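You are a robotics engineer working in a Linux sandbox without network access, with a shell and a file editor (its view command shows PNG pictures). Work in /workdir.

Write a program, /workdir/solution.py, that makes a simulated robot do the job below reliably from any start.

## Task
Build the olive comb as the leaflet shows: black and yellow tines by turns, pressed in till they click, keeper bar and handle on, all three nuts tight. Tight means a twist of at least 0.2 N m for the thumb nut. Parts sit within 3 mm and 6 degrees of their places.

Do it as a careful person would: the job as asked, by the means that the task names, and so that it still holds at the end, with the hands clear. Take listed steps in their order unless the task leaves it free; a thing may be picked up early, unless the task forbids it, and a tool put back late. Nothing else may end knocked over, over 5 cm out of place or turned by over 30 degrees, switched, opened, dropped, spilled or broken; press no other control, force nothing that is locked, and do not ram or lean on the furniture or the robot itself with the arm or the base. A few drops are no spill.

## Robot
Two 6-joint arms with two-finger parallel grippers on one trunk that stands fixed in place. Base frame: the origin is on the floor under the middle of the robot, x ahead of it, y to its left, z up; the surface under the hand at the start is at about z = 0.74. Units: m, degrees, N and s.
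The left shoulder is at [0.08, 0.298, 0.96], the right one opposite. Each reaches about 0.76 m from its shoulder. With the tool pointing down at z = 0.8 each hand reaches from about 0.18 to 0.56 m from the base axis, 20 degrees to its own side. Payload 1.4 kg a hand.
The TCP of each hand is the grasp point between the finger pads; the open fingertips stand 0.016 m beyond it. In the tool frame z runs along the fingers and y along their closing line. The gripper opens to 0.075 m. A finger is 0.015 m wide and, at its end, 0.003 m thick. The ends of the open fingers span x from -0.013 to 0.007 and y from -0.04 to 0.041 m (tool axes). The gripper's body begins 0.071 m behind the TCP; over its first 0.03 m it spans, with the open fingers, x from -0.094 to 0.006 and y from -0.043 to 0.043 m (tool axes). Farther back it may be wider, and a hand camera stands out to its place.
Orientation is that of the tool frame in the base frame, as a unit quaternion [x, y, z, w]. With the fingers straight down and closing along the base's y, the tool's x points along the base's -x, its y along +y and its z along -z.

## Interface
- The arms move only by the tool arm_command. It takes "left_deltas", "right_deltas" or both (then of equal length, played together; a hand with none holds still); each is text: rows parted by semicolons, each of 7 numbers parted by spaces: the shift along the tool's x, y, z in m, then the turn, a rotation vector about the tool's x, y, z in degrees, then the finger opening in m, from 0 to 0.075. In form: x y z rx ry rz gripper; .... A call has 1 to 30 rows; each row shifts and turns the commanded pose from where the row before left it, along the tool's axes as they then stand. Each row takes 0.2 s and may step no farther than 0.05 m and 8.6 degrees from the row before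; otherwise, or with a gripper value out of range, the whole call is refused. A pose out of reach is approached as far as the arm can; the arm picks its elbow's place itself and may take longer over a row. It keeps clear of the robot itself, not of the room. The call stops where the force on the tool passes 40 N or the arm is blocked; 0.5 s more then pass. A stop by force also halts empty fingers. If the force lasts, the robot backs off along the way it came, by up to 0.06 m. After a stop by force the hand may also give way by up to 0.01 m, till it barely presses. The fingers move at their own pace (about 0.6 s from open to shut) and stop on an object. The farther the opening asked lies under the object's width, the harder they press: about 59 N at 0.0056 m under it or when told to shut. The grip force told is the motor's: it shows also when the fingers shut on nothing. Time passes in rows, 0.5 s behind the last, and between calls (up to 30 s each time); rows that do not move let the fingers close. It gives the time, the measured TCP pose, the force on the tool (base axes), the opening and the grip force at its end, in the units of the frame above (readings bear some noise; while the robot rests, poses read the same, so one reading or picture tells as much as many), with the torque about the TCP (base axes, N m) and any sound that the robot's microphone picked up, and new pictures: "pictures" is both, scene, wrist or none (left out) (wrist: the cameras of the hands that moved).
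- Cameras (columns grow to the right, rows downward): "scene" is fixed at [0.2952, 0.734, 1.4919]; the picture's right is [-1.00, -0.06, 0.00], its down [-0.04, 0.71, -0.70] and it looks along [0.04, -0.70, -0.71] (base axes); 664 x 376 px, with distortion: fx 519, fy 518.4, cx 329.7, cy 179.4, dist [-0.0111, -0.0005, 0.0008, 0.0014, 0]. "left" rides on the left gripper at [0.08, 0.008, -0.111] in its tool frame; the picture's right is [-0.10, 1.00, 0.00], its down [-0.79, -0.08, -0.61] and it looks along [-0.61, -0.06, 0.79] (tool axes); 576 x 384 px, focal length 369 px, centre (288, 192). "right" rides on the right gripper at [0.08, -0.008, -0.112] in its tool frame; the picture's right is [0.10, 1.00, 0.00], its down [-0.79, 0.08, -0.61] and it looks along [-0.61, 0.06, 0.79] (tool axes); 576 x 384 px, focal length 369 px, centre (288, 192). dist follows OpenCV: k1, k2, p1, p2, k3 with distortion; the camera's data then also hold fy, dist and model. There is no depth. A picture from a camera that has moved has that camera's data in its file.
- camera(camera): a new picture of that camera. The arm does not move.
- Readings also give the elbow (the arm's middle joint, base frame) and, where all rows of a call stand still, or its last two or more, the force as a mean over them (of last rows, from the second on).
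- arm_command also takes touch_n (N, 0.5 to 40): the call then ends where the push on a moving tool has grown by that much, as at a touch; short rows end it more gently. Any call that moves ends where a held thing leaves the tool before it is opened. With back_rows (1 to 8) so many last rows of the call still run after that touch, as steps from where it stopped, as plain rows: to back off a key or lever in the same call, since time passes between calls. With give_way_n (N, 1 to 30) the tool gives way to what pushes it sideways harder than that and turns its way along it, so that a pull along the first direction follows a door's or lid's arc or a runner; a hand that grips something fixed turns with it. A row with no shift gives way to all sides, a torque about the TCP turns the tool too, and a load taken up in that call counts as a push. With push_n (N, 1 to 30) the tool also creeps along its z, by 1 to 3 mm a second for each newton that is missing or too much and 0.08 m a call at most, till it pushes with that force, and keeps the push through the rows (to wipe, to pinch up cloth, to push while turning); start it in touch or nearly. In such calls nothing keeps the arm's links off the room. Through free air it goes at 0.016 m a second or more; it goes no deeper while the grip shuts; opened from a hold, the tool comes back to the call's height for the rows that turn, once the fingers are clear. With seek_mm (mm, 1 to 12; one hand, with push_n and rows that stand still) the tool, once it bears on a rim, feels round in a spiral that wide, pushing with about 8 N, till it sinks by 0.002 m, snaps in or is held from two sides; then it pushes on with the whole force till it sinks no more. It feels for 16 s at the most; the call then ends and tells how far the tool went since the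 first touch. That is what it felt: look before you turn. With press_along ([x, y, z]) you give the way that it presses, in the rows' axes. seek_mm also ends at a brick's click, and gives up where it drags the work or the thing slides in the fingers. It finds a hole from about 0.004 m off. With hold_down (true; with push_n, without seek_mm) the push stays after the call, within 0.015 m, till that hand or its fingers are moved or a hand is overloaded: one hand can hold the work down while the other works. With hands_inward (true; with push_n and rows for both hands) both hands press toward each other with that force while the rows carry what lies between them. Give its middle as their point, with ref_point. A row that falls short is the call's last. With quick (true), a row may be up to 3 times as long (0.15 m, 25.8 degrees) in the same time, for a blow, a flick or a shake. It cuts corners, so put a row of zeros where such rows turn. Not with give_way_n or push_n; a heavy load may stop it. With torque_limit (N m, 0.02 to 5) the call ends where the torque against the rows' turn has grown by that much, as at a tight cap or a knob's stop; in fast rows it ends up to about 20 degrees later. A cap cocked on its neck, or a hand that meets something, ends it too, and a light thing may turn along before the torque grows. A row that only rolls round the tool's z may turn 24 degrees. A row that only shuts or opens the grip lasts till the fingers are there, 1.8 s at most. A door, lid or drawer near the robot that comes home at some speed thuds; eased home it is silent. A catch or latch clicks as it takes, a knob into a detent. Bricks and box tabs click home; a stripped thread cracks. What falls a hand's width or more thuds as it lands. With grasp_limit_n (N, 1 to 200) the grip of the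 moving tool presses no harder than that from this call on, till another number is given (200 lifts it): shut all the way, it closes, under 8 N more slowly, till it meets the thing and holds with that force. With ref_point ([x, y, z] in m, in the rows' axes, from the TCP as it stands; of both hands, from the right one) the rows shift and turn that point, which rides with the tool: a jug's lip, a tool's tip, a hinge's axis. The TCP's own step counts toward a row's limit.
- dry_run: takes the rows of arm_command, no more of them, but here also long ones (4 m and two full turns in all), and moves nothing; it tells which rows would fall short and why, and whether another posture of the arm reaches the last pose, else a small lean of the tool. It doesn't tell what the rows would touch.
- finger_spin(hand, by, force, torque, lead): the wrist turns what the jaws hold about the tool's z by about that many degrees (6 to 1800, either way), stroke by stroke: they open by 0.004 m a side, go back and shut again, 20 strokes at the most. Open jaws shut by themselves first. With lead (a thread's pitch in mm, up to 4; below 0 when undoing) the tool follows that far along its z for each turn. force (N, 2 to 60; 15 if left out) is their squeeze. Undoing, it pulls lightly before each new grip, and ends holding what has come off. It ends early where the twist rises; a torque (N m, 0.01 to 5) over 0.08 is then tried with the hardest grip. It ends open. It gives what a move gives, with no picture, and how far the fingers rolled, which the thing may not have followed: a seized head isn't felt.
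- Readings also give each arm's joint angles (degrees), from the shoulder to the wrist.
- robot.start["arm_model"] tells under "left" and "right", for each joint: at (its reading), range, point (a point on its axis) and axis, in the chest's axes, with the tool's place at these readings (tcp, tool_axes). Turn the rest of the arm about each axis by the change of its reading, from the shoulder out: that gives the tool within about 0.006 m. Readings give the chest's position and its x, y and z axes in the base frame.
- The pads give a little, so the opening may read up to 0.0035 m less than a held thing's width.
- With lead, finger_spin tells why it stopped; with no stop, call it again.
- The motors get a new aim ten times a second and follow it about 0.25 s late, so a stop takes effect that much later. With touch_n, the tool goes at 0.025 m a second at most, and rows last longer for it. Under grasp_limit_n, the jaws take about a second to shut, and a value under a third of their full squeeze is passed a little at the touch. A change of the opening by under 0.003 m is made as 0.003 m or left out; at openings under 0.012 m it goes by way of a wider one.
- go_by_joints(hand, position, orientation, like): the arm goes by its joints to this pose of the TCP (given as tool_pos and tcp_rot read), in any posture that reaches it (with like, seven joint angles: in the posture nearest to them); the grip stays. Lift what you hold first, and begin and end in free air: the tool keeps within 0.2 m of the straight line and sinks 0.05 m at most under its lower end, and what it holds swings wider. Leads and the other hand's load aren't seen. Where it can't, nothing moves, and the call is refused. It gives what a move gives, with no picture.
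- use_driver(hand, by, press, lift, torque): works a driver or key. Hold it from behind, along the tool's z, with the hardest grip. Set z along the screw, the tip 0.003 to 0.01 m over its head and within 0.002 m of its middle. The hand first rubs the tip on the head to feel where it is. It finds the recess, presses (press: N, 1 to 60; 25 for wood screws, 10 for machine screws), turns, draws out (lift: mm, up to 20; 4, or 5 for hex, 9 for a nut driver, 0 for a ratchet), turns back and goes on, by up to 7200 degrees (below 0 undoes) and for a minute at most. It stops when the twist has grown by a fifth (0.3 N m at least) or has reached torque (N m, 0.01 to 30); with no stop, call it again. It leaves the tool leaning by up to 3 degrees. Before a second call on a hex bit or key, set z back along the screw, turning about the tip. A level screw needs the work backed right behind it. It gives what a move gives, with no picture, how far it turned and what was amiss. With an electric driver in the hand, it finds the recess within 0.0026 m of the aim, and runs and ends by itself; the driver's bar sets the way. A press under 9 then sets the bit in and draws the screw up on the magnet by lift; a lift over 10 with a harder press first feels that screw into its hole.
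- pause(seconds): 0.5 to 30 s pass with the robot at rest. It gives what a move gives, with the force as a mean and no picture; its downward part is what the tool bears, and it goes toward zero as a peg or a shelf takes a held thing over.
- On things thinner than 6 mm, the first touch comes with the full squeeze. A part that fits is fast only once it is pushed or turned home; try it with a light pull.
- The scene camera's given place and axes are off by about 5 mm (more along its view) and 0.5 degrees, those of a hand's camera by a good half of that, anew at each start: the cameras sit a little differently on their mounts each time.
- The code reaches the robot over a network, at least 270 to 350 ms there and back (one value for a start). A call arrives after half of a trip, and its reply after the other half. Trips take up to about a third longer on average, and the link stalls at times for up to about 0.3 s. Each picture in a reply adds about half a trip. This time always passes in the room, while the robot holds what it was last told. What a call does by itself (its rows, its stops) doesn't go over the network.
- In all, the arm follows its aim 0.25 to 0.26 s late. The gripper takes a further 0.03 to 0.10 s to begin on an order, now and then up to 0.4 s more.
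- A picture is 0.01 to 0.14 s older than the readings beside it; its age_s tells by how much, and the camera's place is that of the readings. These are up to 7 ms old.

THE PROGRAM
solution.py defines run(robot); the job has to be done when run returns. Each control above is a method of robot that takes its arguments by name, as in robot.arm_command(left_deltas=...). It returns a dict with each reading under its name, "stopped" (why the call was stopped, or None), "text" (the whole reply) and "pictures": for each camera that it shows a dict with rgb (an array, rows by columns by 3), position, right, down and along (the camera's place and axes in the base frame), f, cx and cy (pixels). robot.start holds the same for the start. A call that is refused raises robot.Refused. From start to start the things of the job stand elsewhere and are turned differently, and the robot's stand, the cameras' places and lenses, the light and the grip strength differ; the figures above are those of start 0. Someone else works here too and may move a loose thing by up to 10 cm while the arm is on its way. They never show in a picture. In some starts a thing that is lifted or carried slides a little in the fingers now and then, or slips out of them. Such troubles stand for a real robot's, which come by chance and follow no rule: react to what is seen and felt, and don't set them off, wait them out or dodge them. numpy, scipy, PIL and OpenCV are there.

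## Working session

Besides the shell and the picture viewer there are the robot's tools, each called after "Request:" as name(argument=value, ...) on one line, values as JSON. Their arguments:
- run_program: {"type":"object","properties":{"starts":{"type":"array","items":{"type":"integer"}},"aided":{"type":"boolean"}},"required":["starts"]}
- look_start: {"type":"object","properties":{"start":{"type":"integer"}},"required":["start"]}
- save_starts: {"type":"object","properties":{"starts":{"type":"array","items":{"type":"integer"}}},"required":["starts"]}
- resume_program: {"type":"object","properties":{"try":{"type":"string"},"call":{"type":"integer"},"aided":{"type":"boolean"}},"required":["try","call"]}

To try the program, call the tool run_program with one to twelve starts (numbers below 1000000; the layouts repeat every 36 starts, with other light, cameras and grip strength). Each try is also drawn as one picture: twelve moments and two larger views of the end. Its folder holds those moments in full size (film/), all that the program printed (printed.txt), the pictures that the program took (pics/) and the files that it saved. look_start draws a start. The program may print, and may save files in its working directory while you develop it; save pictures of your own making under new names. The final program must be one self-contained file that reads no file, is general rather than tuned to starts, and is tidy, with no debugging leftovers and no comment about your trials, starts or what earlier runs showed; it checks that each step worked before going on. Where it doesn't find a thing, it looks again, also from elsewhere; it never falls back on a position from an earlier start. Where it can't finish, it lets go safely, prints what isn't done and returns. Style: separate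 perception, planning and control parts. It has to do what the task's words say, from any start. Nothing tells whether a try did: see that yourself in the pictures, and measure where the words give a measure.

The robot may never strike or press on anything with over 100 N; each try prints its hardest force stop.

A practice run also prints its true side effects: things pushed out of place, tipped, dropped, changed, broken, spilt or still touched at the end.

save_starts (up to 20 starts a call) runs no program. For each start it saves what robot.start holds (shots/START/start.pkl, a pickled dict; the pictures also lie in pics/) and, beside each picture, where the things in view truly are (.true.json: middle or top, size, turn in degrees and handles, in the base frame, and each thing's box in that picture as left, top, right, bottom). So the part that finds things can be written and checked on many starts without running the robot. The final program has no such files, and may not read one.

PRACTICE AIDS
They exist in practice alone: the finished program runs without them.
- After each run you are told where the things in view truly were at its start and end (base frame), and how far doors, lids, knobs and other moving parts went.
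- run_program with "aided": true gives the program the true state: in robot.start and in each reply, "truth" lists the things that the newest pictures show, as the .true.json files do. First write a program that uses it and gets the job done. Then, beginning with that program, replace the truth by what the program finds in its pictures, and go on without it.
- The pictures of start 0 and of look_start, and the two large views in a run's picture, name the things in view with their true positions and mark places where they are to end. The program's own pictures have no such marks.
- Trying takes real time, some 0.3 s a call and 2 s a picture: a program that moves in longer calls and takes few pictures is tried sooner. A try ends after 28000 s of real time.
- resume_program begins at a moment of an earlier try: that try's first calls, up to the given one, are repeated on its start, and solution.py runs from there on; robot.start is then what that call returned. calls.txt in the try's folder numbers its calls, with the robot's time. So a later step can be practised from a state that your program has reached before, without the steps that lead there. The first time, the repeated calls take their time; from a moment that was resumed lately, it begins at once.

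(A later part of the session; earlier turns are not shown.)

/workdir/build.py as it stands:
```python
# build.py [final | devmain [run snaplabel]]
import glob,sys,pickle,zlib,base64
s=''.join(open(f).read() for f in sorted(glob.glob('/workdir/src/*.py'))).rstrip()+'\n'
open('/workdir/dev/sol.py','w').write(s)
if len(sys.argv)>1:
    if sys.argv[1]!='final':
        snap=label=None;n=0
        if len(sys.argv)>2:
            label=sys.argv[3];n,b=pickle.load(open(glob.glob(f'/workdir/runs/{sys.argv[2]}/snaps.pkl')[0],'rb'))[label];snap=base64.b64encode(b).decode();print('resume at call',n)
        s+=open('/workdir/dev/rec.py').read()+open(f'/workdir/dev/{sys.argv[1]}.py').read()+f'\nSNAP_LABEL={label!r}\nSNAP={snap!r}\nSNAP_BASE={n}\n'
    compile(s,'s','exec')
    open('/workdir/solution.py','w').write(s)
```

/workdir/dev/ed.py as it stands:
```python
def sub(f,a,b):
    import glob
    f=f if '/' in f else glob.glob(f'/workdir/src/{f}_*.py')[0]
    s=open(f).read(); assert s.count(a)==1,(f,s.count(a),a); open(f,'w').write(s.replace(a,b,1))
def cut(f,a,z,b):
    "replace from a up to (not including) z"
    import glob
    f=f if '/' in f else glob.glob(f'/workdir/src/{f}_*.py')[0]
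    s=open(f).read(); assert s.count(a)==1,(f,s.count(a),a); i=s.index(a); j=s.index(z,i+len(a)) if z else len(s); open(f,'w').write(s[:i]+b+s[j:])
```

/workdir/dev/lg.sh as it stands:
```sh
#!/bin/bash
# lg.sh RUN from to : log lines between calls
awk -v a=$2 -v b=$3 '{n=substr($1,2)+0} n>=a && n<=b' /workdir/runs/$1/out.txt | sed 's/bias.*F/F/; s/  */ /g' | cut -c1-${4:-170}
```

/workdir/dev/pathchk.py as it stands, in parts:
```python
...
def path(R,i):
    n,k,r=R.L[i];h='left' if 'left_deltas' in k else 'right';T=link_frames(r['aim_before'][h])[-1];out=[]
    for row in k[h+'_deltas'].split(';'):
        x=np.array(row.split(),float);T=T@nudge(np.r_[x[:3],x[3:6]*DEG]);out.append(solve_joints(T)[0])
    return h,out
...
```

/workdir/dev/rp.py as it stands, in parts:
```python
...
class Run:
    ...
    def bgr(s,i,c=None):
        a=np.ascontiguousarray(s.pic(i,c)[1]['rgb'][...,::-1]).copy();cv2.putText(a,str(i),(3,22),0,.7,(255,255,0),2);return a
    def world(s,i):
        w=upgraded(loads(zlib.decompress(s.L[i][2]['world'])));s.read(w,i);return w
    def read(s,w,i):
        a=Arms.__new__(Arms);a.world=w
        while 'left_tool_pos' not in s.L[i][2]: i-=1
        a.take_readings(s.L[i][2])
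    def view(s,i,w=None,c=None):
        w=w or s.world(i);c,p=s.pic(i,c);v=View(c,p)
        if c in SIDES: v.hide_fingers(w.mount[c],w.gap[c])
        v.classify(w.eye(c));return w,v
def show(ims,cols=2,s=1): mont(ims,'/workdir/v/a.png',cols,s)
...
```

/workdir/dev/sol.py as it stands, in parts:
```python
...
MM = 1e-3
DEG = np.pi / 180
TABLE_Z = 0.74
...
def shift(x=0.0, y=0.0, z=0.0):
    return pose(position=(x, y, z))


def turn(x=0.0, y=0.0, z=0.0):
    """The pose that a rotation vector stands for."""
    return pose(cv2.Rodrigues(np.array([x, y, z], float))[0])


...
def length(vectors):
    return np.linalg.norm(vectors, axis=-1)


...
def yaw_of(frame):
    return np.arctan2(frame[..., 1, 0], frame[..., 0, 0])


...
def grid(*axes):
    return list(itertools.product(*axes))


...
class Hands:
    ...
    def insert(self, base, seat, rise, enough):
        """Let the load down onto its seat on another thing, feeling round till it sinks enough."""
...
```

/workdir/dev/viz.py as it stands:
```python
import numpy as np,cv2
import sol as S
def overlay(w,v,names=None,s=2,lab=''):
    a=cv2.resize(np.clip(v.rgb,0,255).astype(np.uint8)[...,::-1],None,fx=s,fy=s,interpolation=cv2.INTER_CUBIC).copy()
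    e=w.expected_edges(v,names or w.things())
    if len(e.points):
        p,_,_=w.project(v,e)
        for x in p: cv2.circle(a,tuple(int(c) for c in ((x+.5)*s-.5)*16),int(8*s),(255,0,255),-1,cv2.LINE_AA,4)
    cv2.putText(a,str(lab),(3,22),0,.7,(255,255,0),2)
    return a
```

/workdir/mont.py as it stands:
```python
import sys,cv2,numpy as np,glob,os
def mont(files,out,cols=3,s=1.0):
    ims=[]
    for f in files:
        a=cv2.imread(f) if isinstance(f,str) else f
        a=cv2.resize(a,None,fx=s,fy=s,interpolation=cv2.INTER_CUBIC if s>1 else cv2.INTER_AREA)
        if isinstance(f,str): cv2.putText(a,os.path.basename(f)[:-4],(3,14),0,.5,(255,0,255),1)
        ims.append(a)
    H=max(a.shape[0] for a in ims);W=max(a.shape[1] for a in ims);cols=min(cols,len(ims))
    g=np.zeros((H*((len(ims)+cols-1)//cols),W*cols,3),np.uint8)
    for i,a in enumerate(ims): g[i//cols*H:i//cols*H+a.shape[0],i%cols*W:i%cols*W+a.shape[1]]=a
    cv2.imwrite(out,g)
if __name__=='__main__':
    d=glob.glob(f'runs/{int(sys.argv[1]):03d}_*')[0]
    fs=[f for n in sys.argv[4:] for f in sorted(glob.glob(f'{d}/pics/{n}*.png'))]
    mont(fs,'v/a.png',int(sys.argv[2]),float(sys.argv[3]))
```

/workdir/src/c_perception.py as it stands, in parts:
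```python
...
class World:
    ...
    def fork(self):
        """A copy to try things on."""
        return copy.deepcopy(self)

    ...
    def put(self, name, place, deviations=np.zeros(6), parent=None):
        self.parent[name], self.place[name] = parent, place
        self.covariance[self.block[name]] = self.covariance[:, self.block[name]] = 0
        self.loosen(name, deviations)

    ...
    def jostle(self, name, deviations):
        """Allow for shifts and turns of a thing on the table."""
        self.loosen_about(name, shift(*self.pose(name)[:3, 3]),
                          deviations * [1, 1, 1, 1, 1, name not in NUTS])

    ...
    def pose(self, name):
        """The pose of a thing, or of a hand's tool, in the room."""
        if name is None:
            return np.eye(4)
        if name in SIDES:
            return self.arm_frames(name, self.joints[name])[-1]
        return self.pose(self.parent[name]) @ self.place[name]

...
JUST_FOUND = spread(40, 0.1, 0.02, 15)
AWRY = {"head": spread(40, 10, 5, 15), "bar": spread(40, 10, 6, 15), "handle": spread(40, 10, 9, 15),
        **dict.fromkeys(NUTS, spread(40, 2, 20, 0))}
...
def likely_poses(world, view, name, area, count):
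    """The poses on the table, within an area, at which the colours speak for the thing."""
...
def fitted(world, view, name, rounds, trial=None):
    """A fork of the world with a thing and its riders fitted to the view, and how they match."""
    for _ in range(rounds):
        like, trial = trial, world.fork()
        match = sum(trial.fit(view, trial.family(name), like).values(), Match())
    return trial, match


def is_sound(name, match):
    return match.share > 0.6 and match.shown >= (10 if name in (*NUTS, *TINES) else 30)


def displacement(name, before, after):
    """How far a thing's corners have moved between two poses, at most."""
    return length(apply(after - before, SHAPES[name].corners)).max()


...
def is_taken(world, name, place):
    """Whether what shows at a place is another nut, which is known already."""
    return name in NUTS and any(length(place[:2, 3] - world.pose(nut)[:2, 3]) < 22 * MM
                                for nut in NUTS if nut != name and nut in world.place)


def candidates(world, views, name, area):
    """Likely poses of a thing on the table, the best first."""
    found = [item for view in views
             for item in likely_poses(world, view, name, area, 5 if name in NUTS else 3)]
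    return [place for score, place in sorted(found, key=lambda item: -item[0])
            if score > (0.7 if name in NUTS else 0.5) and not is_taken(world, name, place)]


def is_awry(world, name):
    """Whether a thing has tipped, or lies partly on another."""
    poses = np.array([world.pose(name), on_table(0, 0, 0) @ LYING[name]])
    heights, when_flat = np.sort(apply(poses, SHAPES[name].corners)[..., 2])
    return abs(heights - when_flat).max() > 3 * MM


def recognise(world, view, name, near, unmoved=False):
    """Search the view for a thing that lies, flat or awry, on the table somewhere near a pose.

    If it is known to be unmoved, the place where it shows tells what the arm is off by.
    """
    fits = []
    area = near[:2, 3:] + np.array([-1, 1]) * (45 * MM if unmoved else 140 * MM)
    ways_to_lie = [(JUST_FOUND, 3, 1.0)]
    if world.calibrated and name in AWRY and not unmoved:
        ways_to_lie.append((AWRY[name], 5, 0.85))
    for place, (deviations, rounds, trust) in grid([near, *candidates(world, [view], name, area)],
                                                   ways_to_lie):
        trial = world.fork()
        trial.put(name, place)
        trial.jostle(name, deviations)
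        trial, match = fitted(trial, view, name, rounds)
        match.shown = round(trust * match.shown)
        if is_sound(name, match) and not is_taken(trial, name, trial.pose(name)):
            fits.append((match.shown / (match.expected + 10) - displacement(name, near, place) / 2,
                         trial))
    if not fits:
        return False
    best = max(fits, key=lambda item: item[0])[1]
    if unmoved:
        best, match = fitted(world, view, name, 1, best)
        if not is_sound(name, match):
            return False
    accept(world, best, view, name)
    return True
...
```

Request:
run_program(starts=[1080,1081,1083,1085,1088,1091,1097,1103], aided=true)

```text
start 1080: the program ran to its end; ended at 511 s after 203 calls; force stops 0; side effects: none; picture: runs/051_start1080/film.png
truly, at the start (base frame, m): comb head middle [0.46, 0.048, 0.767], turned -94.0 degrees; keeper bar middle [0.285, -0.254, 0.746], turned -79.0 degrees; comb handle middle [0.419, -0.246, 0.753], turned -25.0 degrees; long tine middle [0.336, 0.356, 0.794], turned -93.0 degrees; long tine middle [0.334, 0.32, 0.794], turned -93.0 degrees; long tine middle [0.332, 0.284, 0.794], turned -93.0 degrees; long tine middle [0.33, 0.248, 0.794], turned -93.0 degrees; long tine middle [0.329, 0.212, 0.794], turned -93.0 degrees; long tine middle [0.327, 0.176, 0.794], turned -93.0 degrees; short tine middle [0.287, 0.341, 0.783], turned -93.0 degrees; short tine middle [0.285, 0.305, 0.783], turned -93.0 degrees; short tine middle [0.283, 0.269, 0.783], turned -93.0 degrees; short tine middle [0.282, 0.233, 0.783], turned -93.0 degrees; short tine middle [0.28, 0.197, 0.783], turned -93.0 degrees; thumb nut middle [0.624, -0.1, 0.748], turned 83.0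 degrees; thumb nut middle [0.466, -0.409, 0.748], turned -91.0 degrees
truly, at the end (base frame, m): comb head middle [0.525, 0.105, 0.767], turned -74.0 degrees; keeper bar middle [0.366, -0.133, 0.746], turned -140.0 degrees; comb handle middle [0.538, -0.285, 0.753], turned 10.0 degrees; long tine middle [0.336, 0.356, 0.794], turned -93.0 degrees; long tine middle [0.334, 0.32, 0.794], turned -93.0 degrees; long tine middle [0.332, 0.284, 0.794], turned -93.0 degrees; long tine middle [0.33, 0.248, 0.794], turned -93.0 degrees; long tine middle [0.329, 0.212, 0.794], turned -93.0 degrees; long tine middle [0.327, 0.176, 0.794], turned -93.0 degrees; short tine middle [0.287, 0.341, 0.783], turned -93.0 degrees; short tine middle [0.285, 0.305, 0.783], turned -93.0 degrees; short tine middle [0.283, 0.269, 0.783], turned -93.0 degrees; short tine middle [0.282, 0.233, 0.783], turned -93.0 degrees; short tine middle [0.28, 0.197, 0.783], turned -93.0 degrees; thumb nut middle [0.624, -0.1, 0.748], turned 83.0 degrees; thumb nut middle [0.491, -0.407, 0.748], turned -92.0 degrees
107 head est tilt 0 true [0] False then [0]
127 bar est tilt 0 true [0] False then [0]
142 handle est tilt 0 true [0] False then [0]
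157 head est tilt 0 true [0] False then [0]
188 bar est tilt 7 true [8] True then [0]
203 handle est tilt 0 true [0] False then [0]

start 1081: the program ran to its end; ended at 378 s after 151 calls; force stops 0; side effects: none; picture: runs/051_start1081/film.png
truly, at the start (base frame, m): comb head middle [0.479, -0.089, 0.767], turned -83.0 degrees; keeper bar middle [0.286, -0.366, 0.746], turned -92.0 degrees; comb handle middle [0.346, -0.244, 0.753], turned 2.0 degrees; long tine middle [0.382, 0.329, 0.794], turned -60.0 degrees; long tine middle [0.4, 0.298, 0.794], turned -60.0 degrees; long tine middle [0.418, 0.266, 0.794], turned -60.0 degrees; long tine middle [0.436, 0.235, 0.794], turned -60.0 degrees; long tine middle [0.453, 0.204, 0.794], turned -60.0 degrees; long tine middle [0.471, 0.173, 0.794], turned -60.0 degrees; short tine middle [0.349, 0.29, 0.783], turned -60.0 degrees; short tine middle [0.367, 0.258, 0.783], turned -60.0 degrees; short tine middle [0.385, 0.227, 0.783], turned -60.0 degrees; short tine middle [0.403, 0.196, 0.783], turned -60.0 degrees; short tine middle [0.421, 0.165, 0.783], turned -60.0 degrees; thumb nut middle [0.608, -0.266, 0.748], turned -78.0 degrees; thumb nut middle [0.402, -0.412, 0.748], turned -49.0 degrees
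truly, at the end (base frame, m): comb head middle [0.417, -0.045, 0.767], turned -39.0 degrees; keeper bar middle [0.412, -0.38, 0.746], turned -88.0 degrees; comb handle middle [0.343, -0.244, 0.753], turned 3.0 degrees; short tine middle [0.349, 0.29, 0.783], turned -60.0 degrees; short tine middle [0.367, 0.258, 0.783], turned -60.0 degrees; thumb nut middle [0.608, -0.266, 0.748], turned -78.0 degrees; thumb nut middle [0.443, -0.387, 0.748], turned -51.0 degrees; thumb nut middle [0.346, -0.44, 0.748], turned -103.0 degrees; tine board middle [0.406, 0.239, 0.748], turned -60.0 degrees
89 head est tilt 0 true [0] False then [0]
104 bar est tilt 0 true [0] False then [0]
118 head est tilt 0 true [0] False then [0]
133 bar est tilt 0 true [180] False then [180]
147 handle est tilt 31 true [30] True then [30]

start 1083: the program ran to its end; ended at 378 s after 152 calls; force stops 0; side effects: none; picture: runs/051_start1083/film.png
truly, at the start (base frame, m): comb head middle [0.61, 0.001, 0.767], turned -88.0 degrees; keeper bar middle [0.339, -0.242, 0.746], turned 105.0 degrees; comb handle middle [0.443, -0.07, 0.753], turned -9.0 degrees; long tine middle [0.508, 0.284, 0.794], turned -107.0 degrees; long tine middle [0.498, 0.25, 0.794], turned -107.0 degrees; long tine middle [0.488, 0.215, 0.794], turned -107.0 degrees; long tine middle [0.478, 0.181, 0.794], turned -107.0 degrees; long tine middle [0.467, 0.146, 0.794], turned -107.0 degrees; long tine middle [0.457, 0.112, 0.794], turned -107.0 degrees; short tine middle [0.447, 0.246, 0.783], turned -107.0 degrees; short tine middle [0.437, 0.212, 0.783], turned -107.0 degrees; short tine middle [0.426, 0.177, 0.783], turned -107.0 degrees; short tine middle [0.416, 0.142, 0.783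], turned -107.0 degrees; thumb nut middle [0.643, -0.249, 0.748], turned -2.0 degrees; thumb nut middle [0.562, -0.317, 0.748], turned 100.0 degrees; thumb nut middle [0.45, -0.3, 0.748], turned -81.0 degrees
truly, at the end (base frame, m): 
74 head est tilt 0 true [0] False then [0]
89 bar est tilt 0 true [0] False then [0]
105 handle est tilt 0 true [0] False then [0]
121 head est tilt 0 true [] False then []
136 bar est tilt 0 true [] False then []
152 handle est tilt 0 true [] False then []

start 1085: the program ran to its end; ended at 492 s after 209 calls; force stops 0; side effects: none; picture: runs/051_start1085/film.png
truly, at the start (base frame, m): comb head middle [0.493, 0.245, 0.767], turned 94.0 degrees; keeper bar middle [0.323, -0.163, 0.746], turned -83.0 degrees; comb handle middle [0.46, -0.239, 0.753], turned -9.0 degrees; long tine middle [0.315, 0.3, 0.794], turned -88.0 degrees; long tine middle [0.316, 0.264, 0.794], turned -88.0 degrees; long tine middle [0.317, 0.228, 0.794], turned -88.0 degrees; long tine middle [0.319, 0.192, 0.794], turned -88.0 degrees; long tine middle [0.32, 0.156, 0.794], turned -88.0 degrees; long tine middle [0.322, 0.12, 0.794], turned -88.0 degrees; short tine middle [0.267, 0.28, 0.783], turned -88.0 degrees; short tine middle [0.269, 0.244, 0.783], turned -88.0 degrees; short tine middle [0.27, 0.208, 0.783], turned -88.0 degrees; short tine middle [0.272, 0.172, 0.783], turned -88.0 degrees; short tine middle [0.273, 0.136, 0.783], turned -88.0 degrees; thumb nut middle [0.546, -0.225, 0.748], turned -86.0 degrees; thumb nut middle [0.641, -0.281, 0.748], turned 53.0 degrees
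truly, at the end (base frame, m): comb head middle [0.496, 0.222, 0.767], turned 80.0 degrees; keeper bar middle [0.455, -0.211, 0.766], turned -136.0 degrees; comb handle middle [0.503, -0.189, 0.753], turned -15.0 degrees; long tine middle [0.319, 0.192, 0.794], turned -88.0 degrees; long tine middle [0.32, 0.156, 0.794], turned -88.0 degrees; long tine middle [0.322, 0.12, 0.794], turned -88.0 degrees; thumb nut middle [0.641, -0.281, 0.748], turned 53.0 degrees; thumb nut middle [0.294, -0.371, 0.748], turned -71.0 degrees; tine board middle [0.294, 0.209, 0.748], turned -88.0 degrees
102 head est tilt 0 true [0] False then [0]
118 bar est tilt 0 true [0] False then [0]
138 handle est tilt 0 true [0] False then [0]
153 head est tilt 0 true [0] False then [0]
210 bar FAILED the bar is not where it was [([0.455, -0.211, 0.766], -136.0, 12)]

start 1088: the program ran to its end; ended at 318 s after 128 calls; force stops 0; side effects: none; picture: runs/051_start1088/film.png
truly, at the start (base frame, m): comb head middle [0.625, 0.048, 0.767], turned -89.0 degrees; keeper bar middle [0.425, -0.12, 0.746], turned -86.0 degrees; comb handle middle [0.499, -0.199, 0.753], turned 10.0 degrees; long tine middle [0.457, 0.351, 0.794], turned -79.0 degrees; long tine middle [0.464, 0.315, 0.794], turned -79.0 degrees; long tine middle [0.47, 0.28, 0.794], turned -79.0 degrees; long tine middle [0.477, 0.244, 0.794], turned -79.0 degrees; long tine middle [0.483, 0.209, 0.794], turned -79.0 degrees; long tine middle [0.49, 0.174, 0.794], turned -79.0 degrees; short tine middle [0.413, 0.324, 0.783], turned -79.0 degrees; short tine middle [0.42, 0.289, 0.783], turned -79.0 degrees; short tine middle [0.426, 0.253, 0.783], turned -79.0 degrees; short tine middle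 [0.433, 0.218, 0.783], turned -79.0 degrees; short tine middle [0.439, 0.183, 0.783], turned -79.0 degrees; thumb nut middle [0.702, -0.263, 0.748], turned 51.0 degrees; thumb nut middle [0.593, -0.358, 0.748], turned -52.0 degrees
truly, at the end (base frame, m): comb head middle [0.567, 0.002, 0.767], turned -84.0 degrees; keeper bar middle [0.457, -0.072, 0.746], turned -86.0 degrees; comb handle middle [0.501, -0.199, 0.753], turned 9.0 degrees; long tine middle [0.457, 0.351, 0.794], turned -79.0 degrees; long tine middle [0.464, 0.315, 0.794], turned -79.0 degrees; long tine middle [0.47, 0.28, 0.794], turned -79.0 degrees; long tine middle [0.477, 0.244, 0.794], turned -79.0 degrees; long tine middle [0.483, 0.209, 0.794], turned -79.0 degrees; long tine middle [0.49, 0.174, 0.794], turned -79.0 degrees; short tine middle [0.413, 0.324, 0.783], turned -79.0 degrees; short tine middle [0.42, 0.289, 0.783], turned -79.0 degrees; short tine middle [0.426, 0.253, 0.783], turned -79.0 degrees; short tine middle [0.433, 0.218, 0.783], turned -79.0 degrees; short tine middle [0.439, 0.183, 0.783], turned -79.0 degrees; thumb nut middle [0.702, -0.263, 0.748], turned 51.0 degrees; thumb nut middle [0.585, -0.358, 0.748], turned -49.0 degrees
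78 head est tilt 0 true [0] False then [0]
94 bar est tilt 0 true [0] False then [0]
112 head est tilt 0 true [0] False then [0]
128 bar est tilt 0 true [0] False then [0]

start 1091: the program ran to its end; ended at 340 s after 133 calls; force stops 0; side effects: none; picture: runs/051_start1091/film.png
truly, at the start (base frame, m): comb head middle [0.423, -0.053, 0.767], turned -100.0 degrees; keeper bar middle [0.239, -0.279, 0.746], turned -103.0 degrees; comb handle middle [0.339, -0.355, 0.753], turned 169.0 degrees; long tine middle [0.497, 0.35, 0.794], turned -119.0 degrees; long tine middle [0.48, 0.318, 0.794], turned -119.0 degrees; long tine middle [0.462, 0.287, 0.794], turned -119.0 degrees; long tine middle [0.444, 0.255, 0.794], turned -119.0 degrees; long tine middle [0.427, 0.224, 0.794], turned -119.0 degrees; long tine middle [0.409, 0.193, 0.794], turned -119.0 degrees; short tine middle [0.429, 0.326, 0.783], turned -119.0 degrees; short tine middle [0.411, 0.295, 0.783], turned -119.0 degrees; short tine middle [0.394, 0.263, 0.783], turned -119.0 degrees; short tine middle [0.376, 0.232, 0.783], turned -119.0 degrees; thumb nut middle [0.514, -0.32, 0.748], turned 20.0 degrees; thumb nut middle [0.536, -0.395, 0.748], turned 138.0 degrees; thumb nut middle [0.527, -0.456, 0.748], turned 161.0 degrees
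truly, at the end (base frame, m): comb head middle [0.345, -0.03, 0.774], turned -132.0 degrees; keeper bar middle [0.239, -0.279, 0.746], turned -102.0 degrees; comb handle middle [0.429, -0.263, 0.753], turned 178.0 degrees; long tine middle [0.497, 0.35, 0.794], turned -119.0 degrees; long tine middle [0.48, 0.318, 0.794], turned -119.0 degrees; long tine middle [0.462, 0.287, 0.794], turned -119.0 degrees; long tine middle [0.444, 0.255, 0.794], turned -119.0 degrees; long tine middle [0.427, 0.224, 0.794], turned -119.0 degrees; long tine middle [0.409, 0.193, 0.794], turned -119.0 degrees; short tine middle [0.429, 0.326, 0.783], turned -119.0 degrees; short tine middle [0.411, 0.295, 0.783], turned -119.0 degrees; short tine middle [0.394, 0.263, 0.783], turned -119.0 degrees; short tine middle [0.376, 0.232, 0.783], turned -119.0 degrees; thumb nut middle [0.536, -0.395, 0.748], turned 138.0 degrees; thumb nut middle [0.518, -0.501, 0.748], turned 158.0 degrees; tine board middle [0.432, 0.283, 0.748], turned -119.0 degrees
86 head est tilt 0 true [3] False then [3]
101 handle est tilt 0 true [0] False then [0]
118 head est tilt 0 true [3] False then [3]
133 handle est tilt 0 true [0] False then [0]

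start 1097: the program ran to its end; ended at 570 s after 194 calls; force stops 0; side effects: none; picture: runs/051_start1097/film.png
truly, at the start (base frame, m): comb head middle [0.536, 0.082, 0.767], turned -93.0 degrees; keeper bar middle [0.273, -0.256, 0.746], turned -90.0 degrees; comb handle middle [0.397, -0.169, 0.753], turned -21.0 degrees; long tine middle [0.367, 0.3, 0.794], turned -70.0 degrees; long tine middle [0.379, 0.266, 0.794], turned -70.0 degrees; long tine middle [0.392, 0.232, 0.794], turned -70.0 degrees; long tine middle [0.404, 0.199, 0.794], turned -70.0 degrees; long tine middle [0.416, 0.165, 0.794], turned -70.0 degrees; long tine middle [0.429, 0.131, 0.794], turned -70.0 degrees; short tine middle [0.328, 0.267, 0.783], turned -70.0 degrees; short tine middle [0.34, 0.233, 0.783], turned -70.0 degrees; short tine middle [0.353, 0.199, 0.783], turned -70.0 degrees; short tine middle [0.365, 0.165, 0.783], turned -70.0 degrees; short tine middle [0.378, 0.131, 0.783], turned -70.0 degrees; thumb nut middle [0.435, -0.346, 0.748], turned -69.0 degrees; thumb nut middle [0.611, -0.274, 0.748], turned 107.0 degrees
truly, at the end (base frame, m): comb head middle [0.66, -0.065, 0.785], turned -98.0 degrees; keeper bar middle [0.315, -0.271, 0.746], turned -114.0 degrees; comb handle middle [0.396, -0.168, 0.753], turned -21.0 degrees; long tine middle [0.367, 0.3, 0.794], turned -70.0 degrees; long tine middle [0.379, 0.266, 0.794], turned -70.0 degrees; long tine middle [0.392, 0.232, 0.794], turned -70.0 degrees; long tine middle [0.404, 0.199, 0.794], turned -70.0 degrees; short tine middle [0.328, 0.267, 0.783], turned -70.0 degrees; short tine middle [0.34, 0.233, 0.783], turned -70.0 degrees; short tine middle [0.353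, 0.199, 0.783], turned -70.0 degrees; short tine middle [0.365, 0.165, 0.783], turned -70.0 degrees; short tine middle [0.378, 0.131, 0.783], turned -70.0 degrees; thumb nut middle [0.502, -0.191, 0.748], turned -93.0 degrees; thumb nut middle [0.435, -0.346, 0.748], turned -69.0 degrees; thumb nut middle [0.611, -0.274, 0.748], turned 107.0 degrees; tine board middle [0.375, 0.207, 0.748], turned -70.0 degrees
103 head est tilt 7 true [7] True then [0]
119 bar est tilt 0 true [0] False then [0]
195 head FAILED the head is not where it was [([0.66, -0.065, 0.785], -98.0, 107)]

start 1103: the program ran to its end; ended at 290 s after 114 calls; force stops 0; side effects: none; picture: runs/051_start1103/film.png
truly, at the start (base frame, m): comb head middle [0.641, -0.003, 0.767], turned 93.0 degrees; keeper bar middle [0.461, -0.255, 0.746], turned -92.0 degrees; comb handle middle [0.534, -0.274, 0.753], turned 6.0 degrees; long tine middle [0.466, 0.276, 0.794], turned -77.0 degrees; long tine middle [0.474, 0.241, 0.794], turned -77.0 degrees; long tine middle [0.482, 0.206, 0.794], turned -77.0 degrees; long tine middle [0.49, 0.171, 0.794], turned -77.0 degrees; long tine middle [0.498, 0.136, 0.794], turned -77.0 degrees; long tine middle [0.506, 0.101, 0.794], turned -77.0 degrees; short tine middle [0.423, 0.248, 0.783], turned -77.0 degrees; short tine middle [0.431, 0.213, 0.783], turned -77.0 degrees; short tine middle [0.439, 0.178, 0.783], turned -77.0 degrees; short tine middle [0.447, 0.143, 0.783], turned -77.0 degrees; short tine middle [0.456, 0.108, 0.783], turned -77.0 degrees; thumb nut middle [0.68, -0.233, 0.748], turned 49.0 degrees; thumb nut middle [0.645, -0.293, 0.748], turned -92.0 degrees
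truly, at the end (base frame, m): comb head middle [0.633, 0.002, 0.767], turned 92.0 degrees; keeper bar middle [0.491, -0.193, 0.746], turned -95.0 degrees; comb handle middle [0.525, -0.346, 0.753], turned -124.0 degrees; long tine middle [0.466, 0.276, 0.794], turned -77.0 degrees; long tine middle [0.474, 0.241, 0.794], turned -77.0 degrees; long tine middle [0.482, 0.206, 0.794], turned -77.0 degrees; long tine middle [0.49, 0.171, 0.794], turned -77.0 degrees; long tine middle [0.498, 0.136, 0.794], turned -77.0 degrees; long tine middle [0.506, 0.101, 0.794], turned -77.0 degrees; short tine middle [0.423, 0.248, 0.783], turned -77.0 degrees; short tine middle [0.431, 0.213, 0.783], turned -77.0 degrees; short tine middle [0.439, 0.178, 0.783], turned -77.0 degrees; short tine middle [0.447, 0.143, 0.783], turned -77.0 degrees; short tine middle [0.456, 0.108, 0.783], turned -77.0 degrees; thumb nut middle [0.68, -0.233, 0.748], turned 49.0 degrees; thumb nut middle [0.548, -0.145, 0.748], turned -94.0 degrees
46 nut 2 est tilt 6 true [6] True then [6]
54 head est tilt 0 true [0] False then [0]
62 bar est tilt 0 true [0] False then [0]
77 handle est tilt 0 true [0] False then [0]
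93 head est tilt 0 true [0] False then [0]
98 bar est tilt 0 true [0] False then [0]
114 handle est tilt 0 true [90] False then [90]
```

```bash
cd /workdir; export OMP_NUM_THREADS=1; for r in 1081:140:150 1085:158:172 1091:82:90 1097:126:136 1103:108:114; do IFS=: read a b c <<<$r; echo == $a; sh dev/lg.sh 051_start$a $b $c 170 | grep "recognise\|DROP"; done; python - <<'E'
import sys; sys.path.insert(0,'/workdir/dev')
from rp import *
ims=[]
for r,k in ((1081,-1),(1085,-1),(1091,0),(1097,-1),(1103,-1),(1091,2)):
    R=Run(f'051_start{r}');at=[int(l.split()[0][1:]) for l in open(R.d+'/out.txt') if 'DROPPING' in l][k]
    i=[i for i in R.P if i>at][0];ims.append(R.bgr(i));print(r,i)
show(ims,2,1)
E
```

```text
== 1081
[146 359] recognise right handle False 21/90 20/90 [ 0. 0. -0.] [ 0. -0. 0.] arm [0. 0. 0.]
== 1085
[164 394] DROPPING bar 3 [ 451. -221. 798.]
[169 402] recognise right bar False 29/150 19/149 [ 0. -0. 0.] [0. 0. 0.] arm [0. 0. 0.]
== 1091
[85 209] recognise right head True 365/443 408/448 364/443 402/445 365/443 405/447 84/484 99/480 [-17.2 17.9 -0. ] [ 0. -0. 8.3] arm [-0.4 -0.1 0.2]
== 1097
[127 320] DROPPING head 3 [669. -84. 942.]
[132 326] recognise right head False 33/309 40/317 78/449 90/460 97/458 105/470 78/439 83/448 [-0. 0. 0.] [0. 0. 0.] arm [0. 0. 0.]
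[134 334] recognise right head False 86/446 96/456 85/449 100/464 98/437 115/460 86/447 102/458 [-0. 0. 0.] [0. 0. 0.] arm [0. 0. 0.]
[136 341] recognise right head False 77/490 95/523 80/488 94/497 91/481 120/502 78/488 92/497 [-0. 0. 0.] [0. 0. 0.] arm [0. 0. 0.]
== 1103
[108 274] DROPPING handle 3 [ 507. -336. 800.]
[113 283] recognise right handle True 61/80 61/81 60/80 63/80 14/91 13/90 48/89 44/89 [26.2 15.9 0. ] [ 0. -0. 17.7] arm [-1. -0. -0.]
1081 132
1085 169
1091 85
1097 132
1103 113
1091 132
```

View /workdir/v/a.png

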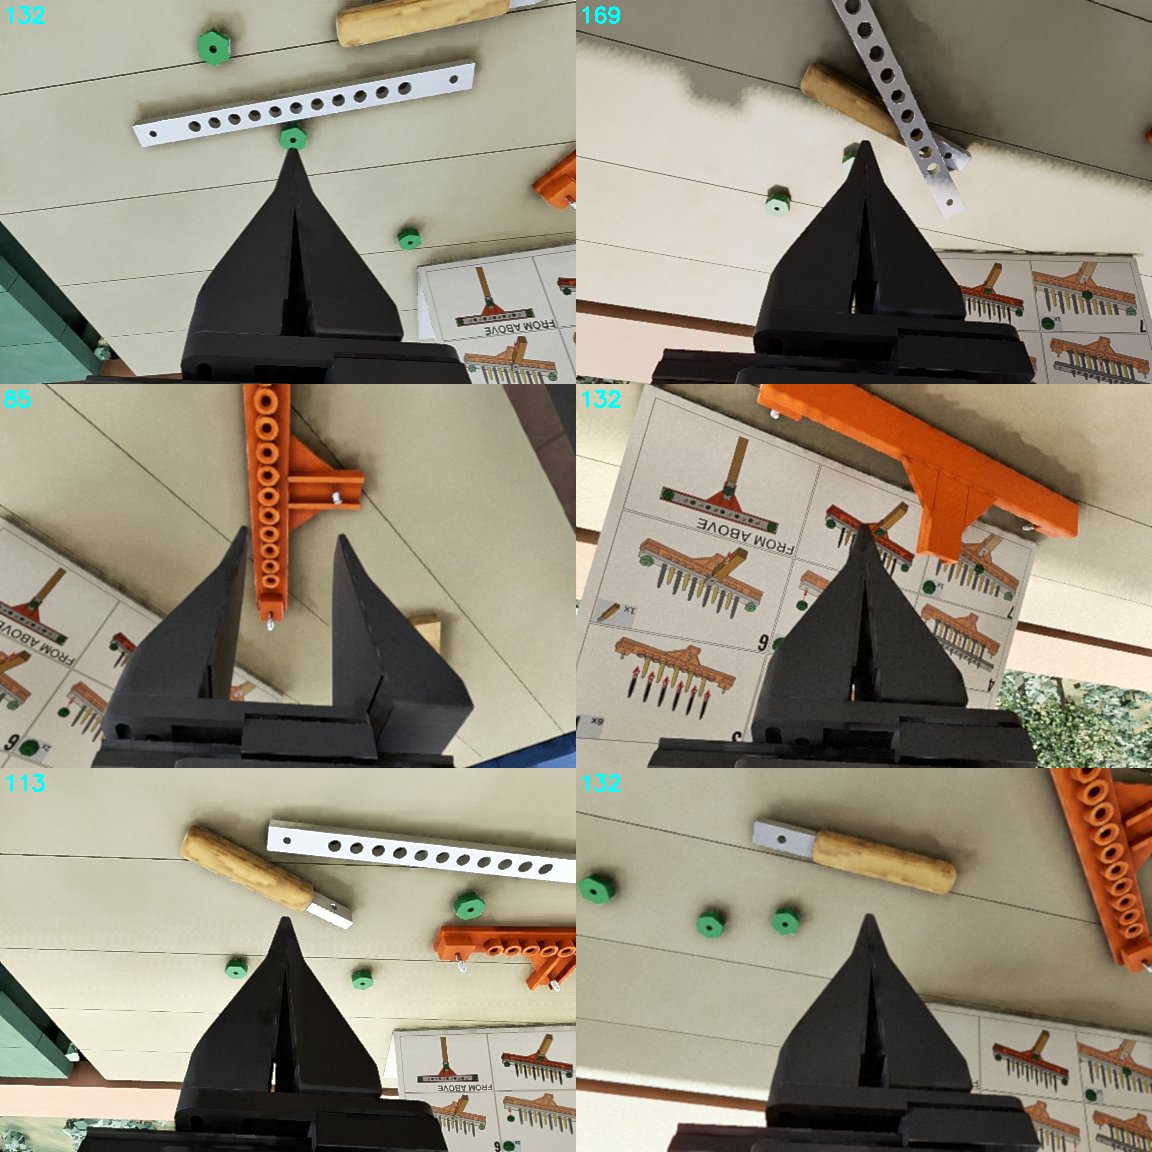

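```bash
cd /workdir; export OMP_NUM_THREADS=1; sh dev/lg.sh 051_start1081 133 150 190; python - <<'E'
import sys; sys.path.insert(0,'/workdir/dev')
from rp import *
R=Run('051_start1081');P=[i for i in R.P if i>134];print(P)
for i in R.P:
    print(i,[(t['centre'],t['yaw'],t['tilt']) for t in R.L[i][2].get('truth') or [] if 'handle' in t['name']]) if i>100 else 0
show([R.bgr(i) for i in P[:6]],2,1)
E
```

```text
[133 330] travel r [ 476. -453. 904.] lean 24 miss [-0.4 -1.8 -2.6] F [-3.4, 0.8, -0.5] gap 0.0
[134 330] track right bar None 0/0 0/0 [0. 0. 0.] [-0. 0. 0.] arm [0. 0. 0.]
[134 330] track right handle None 0/0 0/0 [0. 0. 0.] [ 0. -0. 0.] arm [0. 0. 0.]
[134 330] track right nut 1 None 0/0 0/0 [ 0. 0. -0.] [ 0. 0. -0.] arm [0. 0. 0.]
[134 330] track right nut 2 None 0/0 0/0 [0. 0. 0.] [ 0. -0. -0.] arm [0. 0. 0.]
[134 330] track right nut 3 None 0/0 0/0 [0. 0. 0.] [0. 0. 0.] arm [0. 0. 0.]
[134 330] > take handle (1 6 0)
[135 338] travel r [ 334. -184. 820.] lean 30 miss [ 1.2 0.5 -0. ] F [0.3, 0.3, 1.6] gap 0.0
[136 338] track right handle True 21/83 52/58 [-3.8 1. 0. ] [0. 0. 0.9] arm [ 0.1 0. -0.1]
[137 342] travel r [ 331. -219. 793.] lean 30 miss [-1.3 0.6 0.4] F [0.7, 0.3, 1.2] gap 42.6
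[138 342] track right handle True 132/185 133/187 [-0.2 0.6 0. ] [-0. 0. 0.2] arm [ 0.1 1. -0.8]
[139 346] travel r [ 331. -218. 759.] lean 30 miss [-1.8 -1.6 0.6] F [-1.5, -2.4, 1.5] gap 42.6
[140 346] track right handle True 129/174 126/176 [-0. 0.3 0. ] [-0. 0. 0.1] arm [ 0.1 1. -0.5]
[141 349] glide r [ 331. -218. 759.] lean 30 miss [2. 1.4 0.5] F [2.4, 1.0, -2.9] gap 42.6
[142 350] glide r [ 331. -218. 759.] lean 30 miss [1.3 0.3 0.2] F [0.9, 1.4, -0.4] gap 42.6
[143 351] glide r [ 331. -218. 759.] lean 30 miss [-0.3 -0.9 0.3] F [-0.6, -0.1, 1.2] gap 42.6
[144 353] > set_down (0.585 -0.489 0)
[144 353] TROUBLE the place of the handle is out of reach
[144 353] > find_again handle
[145 359] travel r [ 285. -258. 964.] lean 0 miss [ 1.4 0.8 -4.1] F [1.2, 0.9, -1.1] gap 25.5
[146 359] recognise right handle False 21/90 20/90 [ 0. 0. -0.] [ 0. -0. 0.] arm [0. 0. 0.]
[146 359] track right handle True 124/142 [ 0.1 -0. -1.2] [ 0.3 -0. 0.1] arm [0. 0. 0.]
[146 359] RESULT handle est tilt 31 true [30] True then [30]
[146 359] > put_back
[146 359] > set_down (0.332 -0.243 2)
[147 366] travel r [ 331. -218. 765.] lean 30 miss [-0.1 2.7 -1.5] F [-0.2, -0.5, -0.9] gap 25.5
[148 368] glide r [ 331. -218. 759.] lean 30 miss [-0.6 0.2 0.8] F [1.0, 0.4, -0.6] gap 25.5
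[148 368] > let_go None (0.332 -0.243 2)
[136, 138, 140, 146]
103 [([0.345, -0.244, 0.753], 3.0, 0)]
105 [([0.345, -0.244, 0.753], 3.0, 0)]
107 [([0.345, -0.244, 0.753], 3.0, 0)]
109 [([0.345, -0.244, 0.753], 3.0, 0)]
117 [([0.345, -0.244, 0.753], 3.0, 0)]
119 [([0.345, -0.244, 0.753], 3.0, 0)]
121 [([0.345, -0.244, 0.753], 3.0, 0)]
123 [([0.345, -0.244, 0.753], 3.0, 0)]
125 [([0.345, -0.244, 0.753], 3.0, 0)]
132 [([0.343, -0.245, 0.753], 3.0, 0)]
134 [([0.343, -0.245, 0.753], 3.0, 0)]
136 [([0.343, -0.245, 0.753], 3.0, 0)]
138 [([0.343, -0.245, 0.753], 3.0, 0)]
140 [([0.343, -0.245, 0.753], 3.0, 0)]
146 [([0.277, -0.26, 0.942], -77.0, 30)]
```

View /workdir/v/a.png

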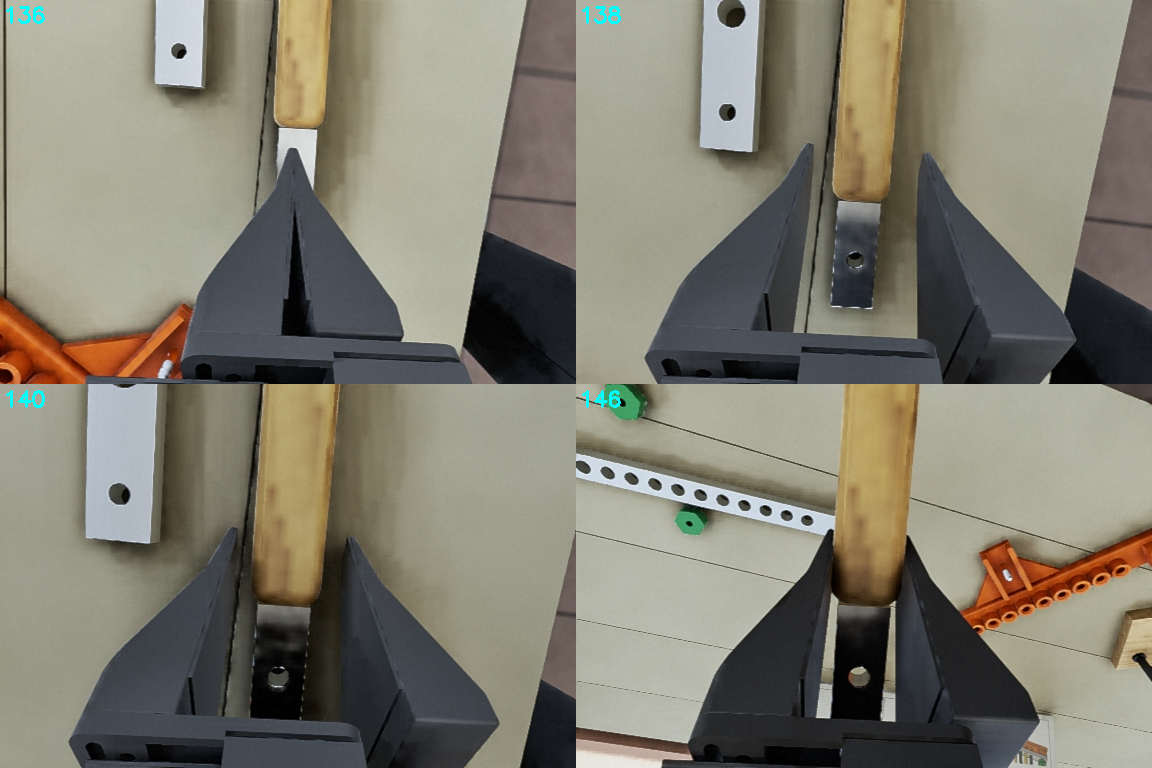

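```bash
cd /workdir; export OMP_NUM_THREADS=1; grep "recognise" runs/051_start1085/out.txt | tail -4 | cut -c1-150; cat > dev/t_prop.py <<'E'
import sys; sys.path.insert(0,'/workdir/dev')
from rp import *
ims=[]
for run,name,n in [('051_start1085','bar',5),('051_start1080','bar',1)]:
    R=Run(run);at=[int(l.split()[0][1:]) for l in open(R.d+'/out.txt') if 'DROPPING '+name in l][-1]
    for i in [i for i in R.P if i>at][:n]:
        w,v=R.view(i);near=w.pose(name);area=near[:2,3:]+np.array([-1,1])*.14
        print(run,i,v.camera,[(t['centre'],t['yaw'],t['tilt']) for t in R.L[i][2]['truth'] if name in t['name']]);best=None
        L=likely_poses(w,v,name,area,3)
        for sc,place in [(0,near),*L]:
            out=[]
            for z,p in ((0,0),(.015,0),(.02,7),(.02,-7)):
                t=w.fork();t.put(name,shift(z=z)@place@turn(y=p*DEG));t.jostle(name,AWRY[name]);t,m=fitted(t,v,name,5);P=t.pose(name)
                out.append('%d/%d z%.0f t%.1f'%(m.shown,m.expected,(P[2,3]-TABLE_Z)/MM,np.arccos(min(1,P[2,2]))/DEG))
            print('   %.2f'%sc,place[:2,3].round(3),round(yaw_of(place)/DEG),' | '.join(out))
E
python dev/t_prop.py
```

```text
[199 473]   recognise right bar False 31/159 29/159 [ 0. -0.  0.] [0. 0. 0.] arm [0. 0. 0.]
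[201 476]   recognise right bar False 32/161 33/161 [ 0. -0.  0.] [0. 0. 0.] arm [0. 0. 0.]
[205 483]   recognise right bar False 18/107 7/181 [ 0. -0.  0.] [0. 0. 0.] arm [0. 0. 0.]
[207 486]   recognise right bar False 11/188 11/186 [ 0. -0.  0.] [0. 0. 0.] arm [0. 0. 0.]
051_start1085 169 right [([0.455, -0.211, 0.766], -136.0, 12)]
   0.00 [ 0.46 -0.23] 33 18/149 z-1 t0.4 | 40/210 z13 t1.4 | 29/196 z21 t6.4 | 37/216 z21 t7.2
   0.38 [ 0.47 -0.19] -136 97/155 z19 t3.9 | 117/227 z21 t2.6 | 87/245 z31 t7.6 | 107/201 z20 t8.9
   0.38 [ 0.47 -0.19] 44 91/155 z16 t3.1 | 121/227 z22 t2.8 | 110/204 z20 t9.0 | 109/245 z31 t8.1
   0.31 [ 0.52 -0.15] 44 71/195 z10 t4.3 | 103/238 z25 t2.1 | 94/236 z18 t5.4 | 116/252 z32 t6.2
051_start1085 171 scene [([0.455, -0.211, 0.766], -136.0, 12)]
   0.00 [ 0.46 -0.23] 33 97/157 z4 t7.7 | 111/177 z16 t7.0 | 80/149 z19 t6.0 | 112/177 z18 t7.4
   0.80 [ 0.48 -0.19] 48 69/130 z0 t1.2 | 78/154 z13 t2.8 | 73/146 z18 t7.2 | 97/169 z19 t7.3
   0.80 [ 0.48 -0.19] -132 73/133 z-0 t1.7 | 79/154 z14 t2.2 | 99/169 z19 t7.4 | 75/152 z19 t4.9
   0.72 [ 0.46 -0.2 ] 47 100/158 z3 t7.7 | 112/177 z15 t7.2 | 74/137 z18 t7.1 | 101/173 z18 t7.2
051_start1085 173 right [([0.455, -0.211, 0.766], -136.0, 12)]
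   0.00 [ 0.46 -0.23] 33 16/84 z1 t0.5 | 17/141 z13 t1.3 | 29/141 z18 t8.5 | 28/153 z20 t6.7
   0.39 [ 0.5  -0.17] -135 71/175 z21 t3.8 | 82/197 z22 t3.5 | 80/191 z31 t8.0 | 73/197 z26 t6.4
   0.39 [ 0.5  -0.17] 45 72/173 z20 t4.3 | 80/198 z27 t3.9 | 67/196 z26 t6.4 | 82/191 z30 t7.3
   0.35 [ 0.54 -0.14] -141 54/153 z16 t5.8 | 84/197 z18 t5.7 | 102/198 z32 t6.7 | 59/187 z21 t8.5
051_start1085 175 right [([0.455, -0.211, 0.766], -136.0, 12)]
   0.00 [ 0.46 -0.23] 33 9/118 z-0 t0.2 | 12/160 z17 t1.8 | 14/162 z20 t6.5 | 11/156 z23 t8.7
   0.38 [ 0.5  -0.17] 44 75/154 z21 t4.5 | 100/179 z28 t4.7 | 71/180 z23 t7.3 | 77/174 z31 t6.0
   0.38 [ 0.5  -0.17] -136 66/147 z21 t4.2 | 78/183 z25 t4.1 | 117/181 z29 t7.7 | 92/184 z25 t7.1
   0.36 [ 0.54 -0.14] 40 53/142 z14 t6.1 | 75/166 z24 t4.6 | 76/166 z27 t3.1 | 103/164 z33 t8.7
051_start1085 177 right [([0.455, -0.211, 0.766], -136.0, 12)]
   0.00 [ 0.46 -0.23] 33 69/79 z16 t3.2 | 72/78 z20 t3.2 | 49/60 z21 t1.3 | 77/78 z21 t5.4
   0.53 [ 0.45 -0.22] 41 68/80 z13 t2.8 | 73/77 z20 t3.5 | 48/61 z22 t1.0 | 75/78 z21 t5.1
   0.51 [ 0.43 -0.23] 41 69/79 z17 t3.1 | 73/77 z20 t2.9 | 71/77 z23 t1.1 | 77/78 z21 t5.1
   0.51 [ 0.43 -0.23] -139 71/79 z18 t3.6 | 73/78 z20 t3.0 | 76/78 z21 t5.2 | 72/78 z23 t0.8
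051_start1080 173 right [([0.438, -0.121, 0.761], -84.0, 8)]
   0.00 [ 0.46 -0.1 ] -82 252/255 z14 t6.8 | 71/271 z20 t4.3 | 72/271 z24 t6.5 | 50/286 z17 t5.8
   0.89 [ 0.44 -0.1 ] 99 250/253 z14 t6.9 | 240/277 z13 t6.6 | 265/266 z15 t6.6 | 211/264 z22 t1.9
   0.89 [ 0.44 -0.1 ] -81 251/253 z15 t6.9 | 264/265 z15 t7.0 | 241/283 z13 t6.3 | 266/267 z15 t6.8
   0.79 [ 0.43 -0.05] 99 203/268 z9 t7.0 | 198/275 z10 t6.2 | 31/270 z15 t8.3 | 167/283 z11 t5.8
```

```bash
cd /workdir; export OMP_NUM_THREADS=1; python - <<'E'
import sys; sys.path.insert(0,'dev')
from ed import *
cut('c','''    ways_to_lie = [(JUST_FOUND''','''    if not fits:''','''    may_be_awry = world.calibrated and name in AWRY and not unmoved
    for place, awry in grid([near, *candidates(world, [view], name, area)], {False, may_be_awry}):
        trial = world.fork()
        trial.put(name, place)
        trial.jostle(name, AWRY[name] if awry else JUST_FOUND)
        trial, match = fitted(trial, view, name, 5 if awry else 3)
        if awry and (match.share < 0.72 or not is_awry(trial, name)):
            continue
        if is_sound(name, match) and not is_taken(trial, name, trial.pose(name)):
            merit = (0.97 * match.shown - 3 if awry else match.shown) / (match.expected + 10)
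            fits.append((merit - displacement(name, near, place) / 2, trial))
''')
sub('c','return abs(heights - when_flat).max() > 3 * MM','return abs(heights - when_flat).max() > 5 * MM')
E
python build.py; python - <<'E'
import sys; sys.path.insert(0,'/workdir/dev')
from rp import *
for d in sorted(glob.glob('runs/051*')):
    R=Run(d[5:]);Ls=open(R.d+'/out.txt').read().split('\n');k=[i for i,l in enumerate(Ls) if 'TIPPED' in l]
    if not k: print(d,'none',[l for l in Ls if 'TROUBLE' in l][:1]);continue
    at=int(Ls[k[0]].split()[0][1:]);name=' '.join([l for l in Ls[:k[0]] if '> take' in l][-1].split()[4:6])
    out=[]
    for i in [i for i in R.P if i>at][:5]:
        w=R.world(i);T=sorted([t for t in R.L[i][2]['truth'] if 'nut' in t['name'] and length(np.array(t['centre'])-w.pose(name)[:3,3])<.04],key=lambda t:0)
        out.append((i,T and T[0]['tilt']))
    print(d,name,out)
E
```

```text
runs/051_start1080 nut 1 [(80, 0), (82, 0), (84, 0), (91, 0), (94, 0)]
runs/051_start1081 nut 1 [(61, 0), (63, 0), (65, 0), (74, 0), (76, 0)]
runs/051_start1083 nut 3 [(48, []), (50, []), (52, []), (59, []), (61, [])]
runs/051_start1085 nut 3 [(67, 0), (69, 0), (71, 0), (78, 0), (80, 0)]
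runs/051_start1088 nut 2 [(49, 0), (51, 0), (53, 0), (62, 0), (65, 0)]
runs/051_start1091 nut 3 [(54, 0), (56, 0), (58, 0), (67, 0), (70, 0)]
runs/051_start1097 nut 1 [(63, 0), (65, 0), (67, 0), (74, 0), (77, 0)]
runs/051_start1103 none ['[43 108] TROUBLE the right arm cannot go where it should']
```

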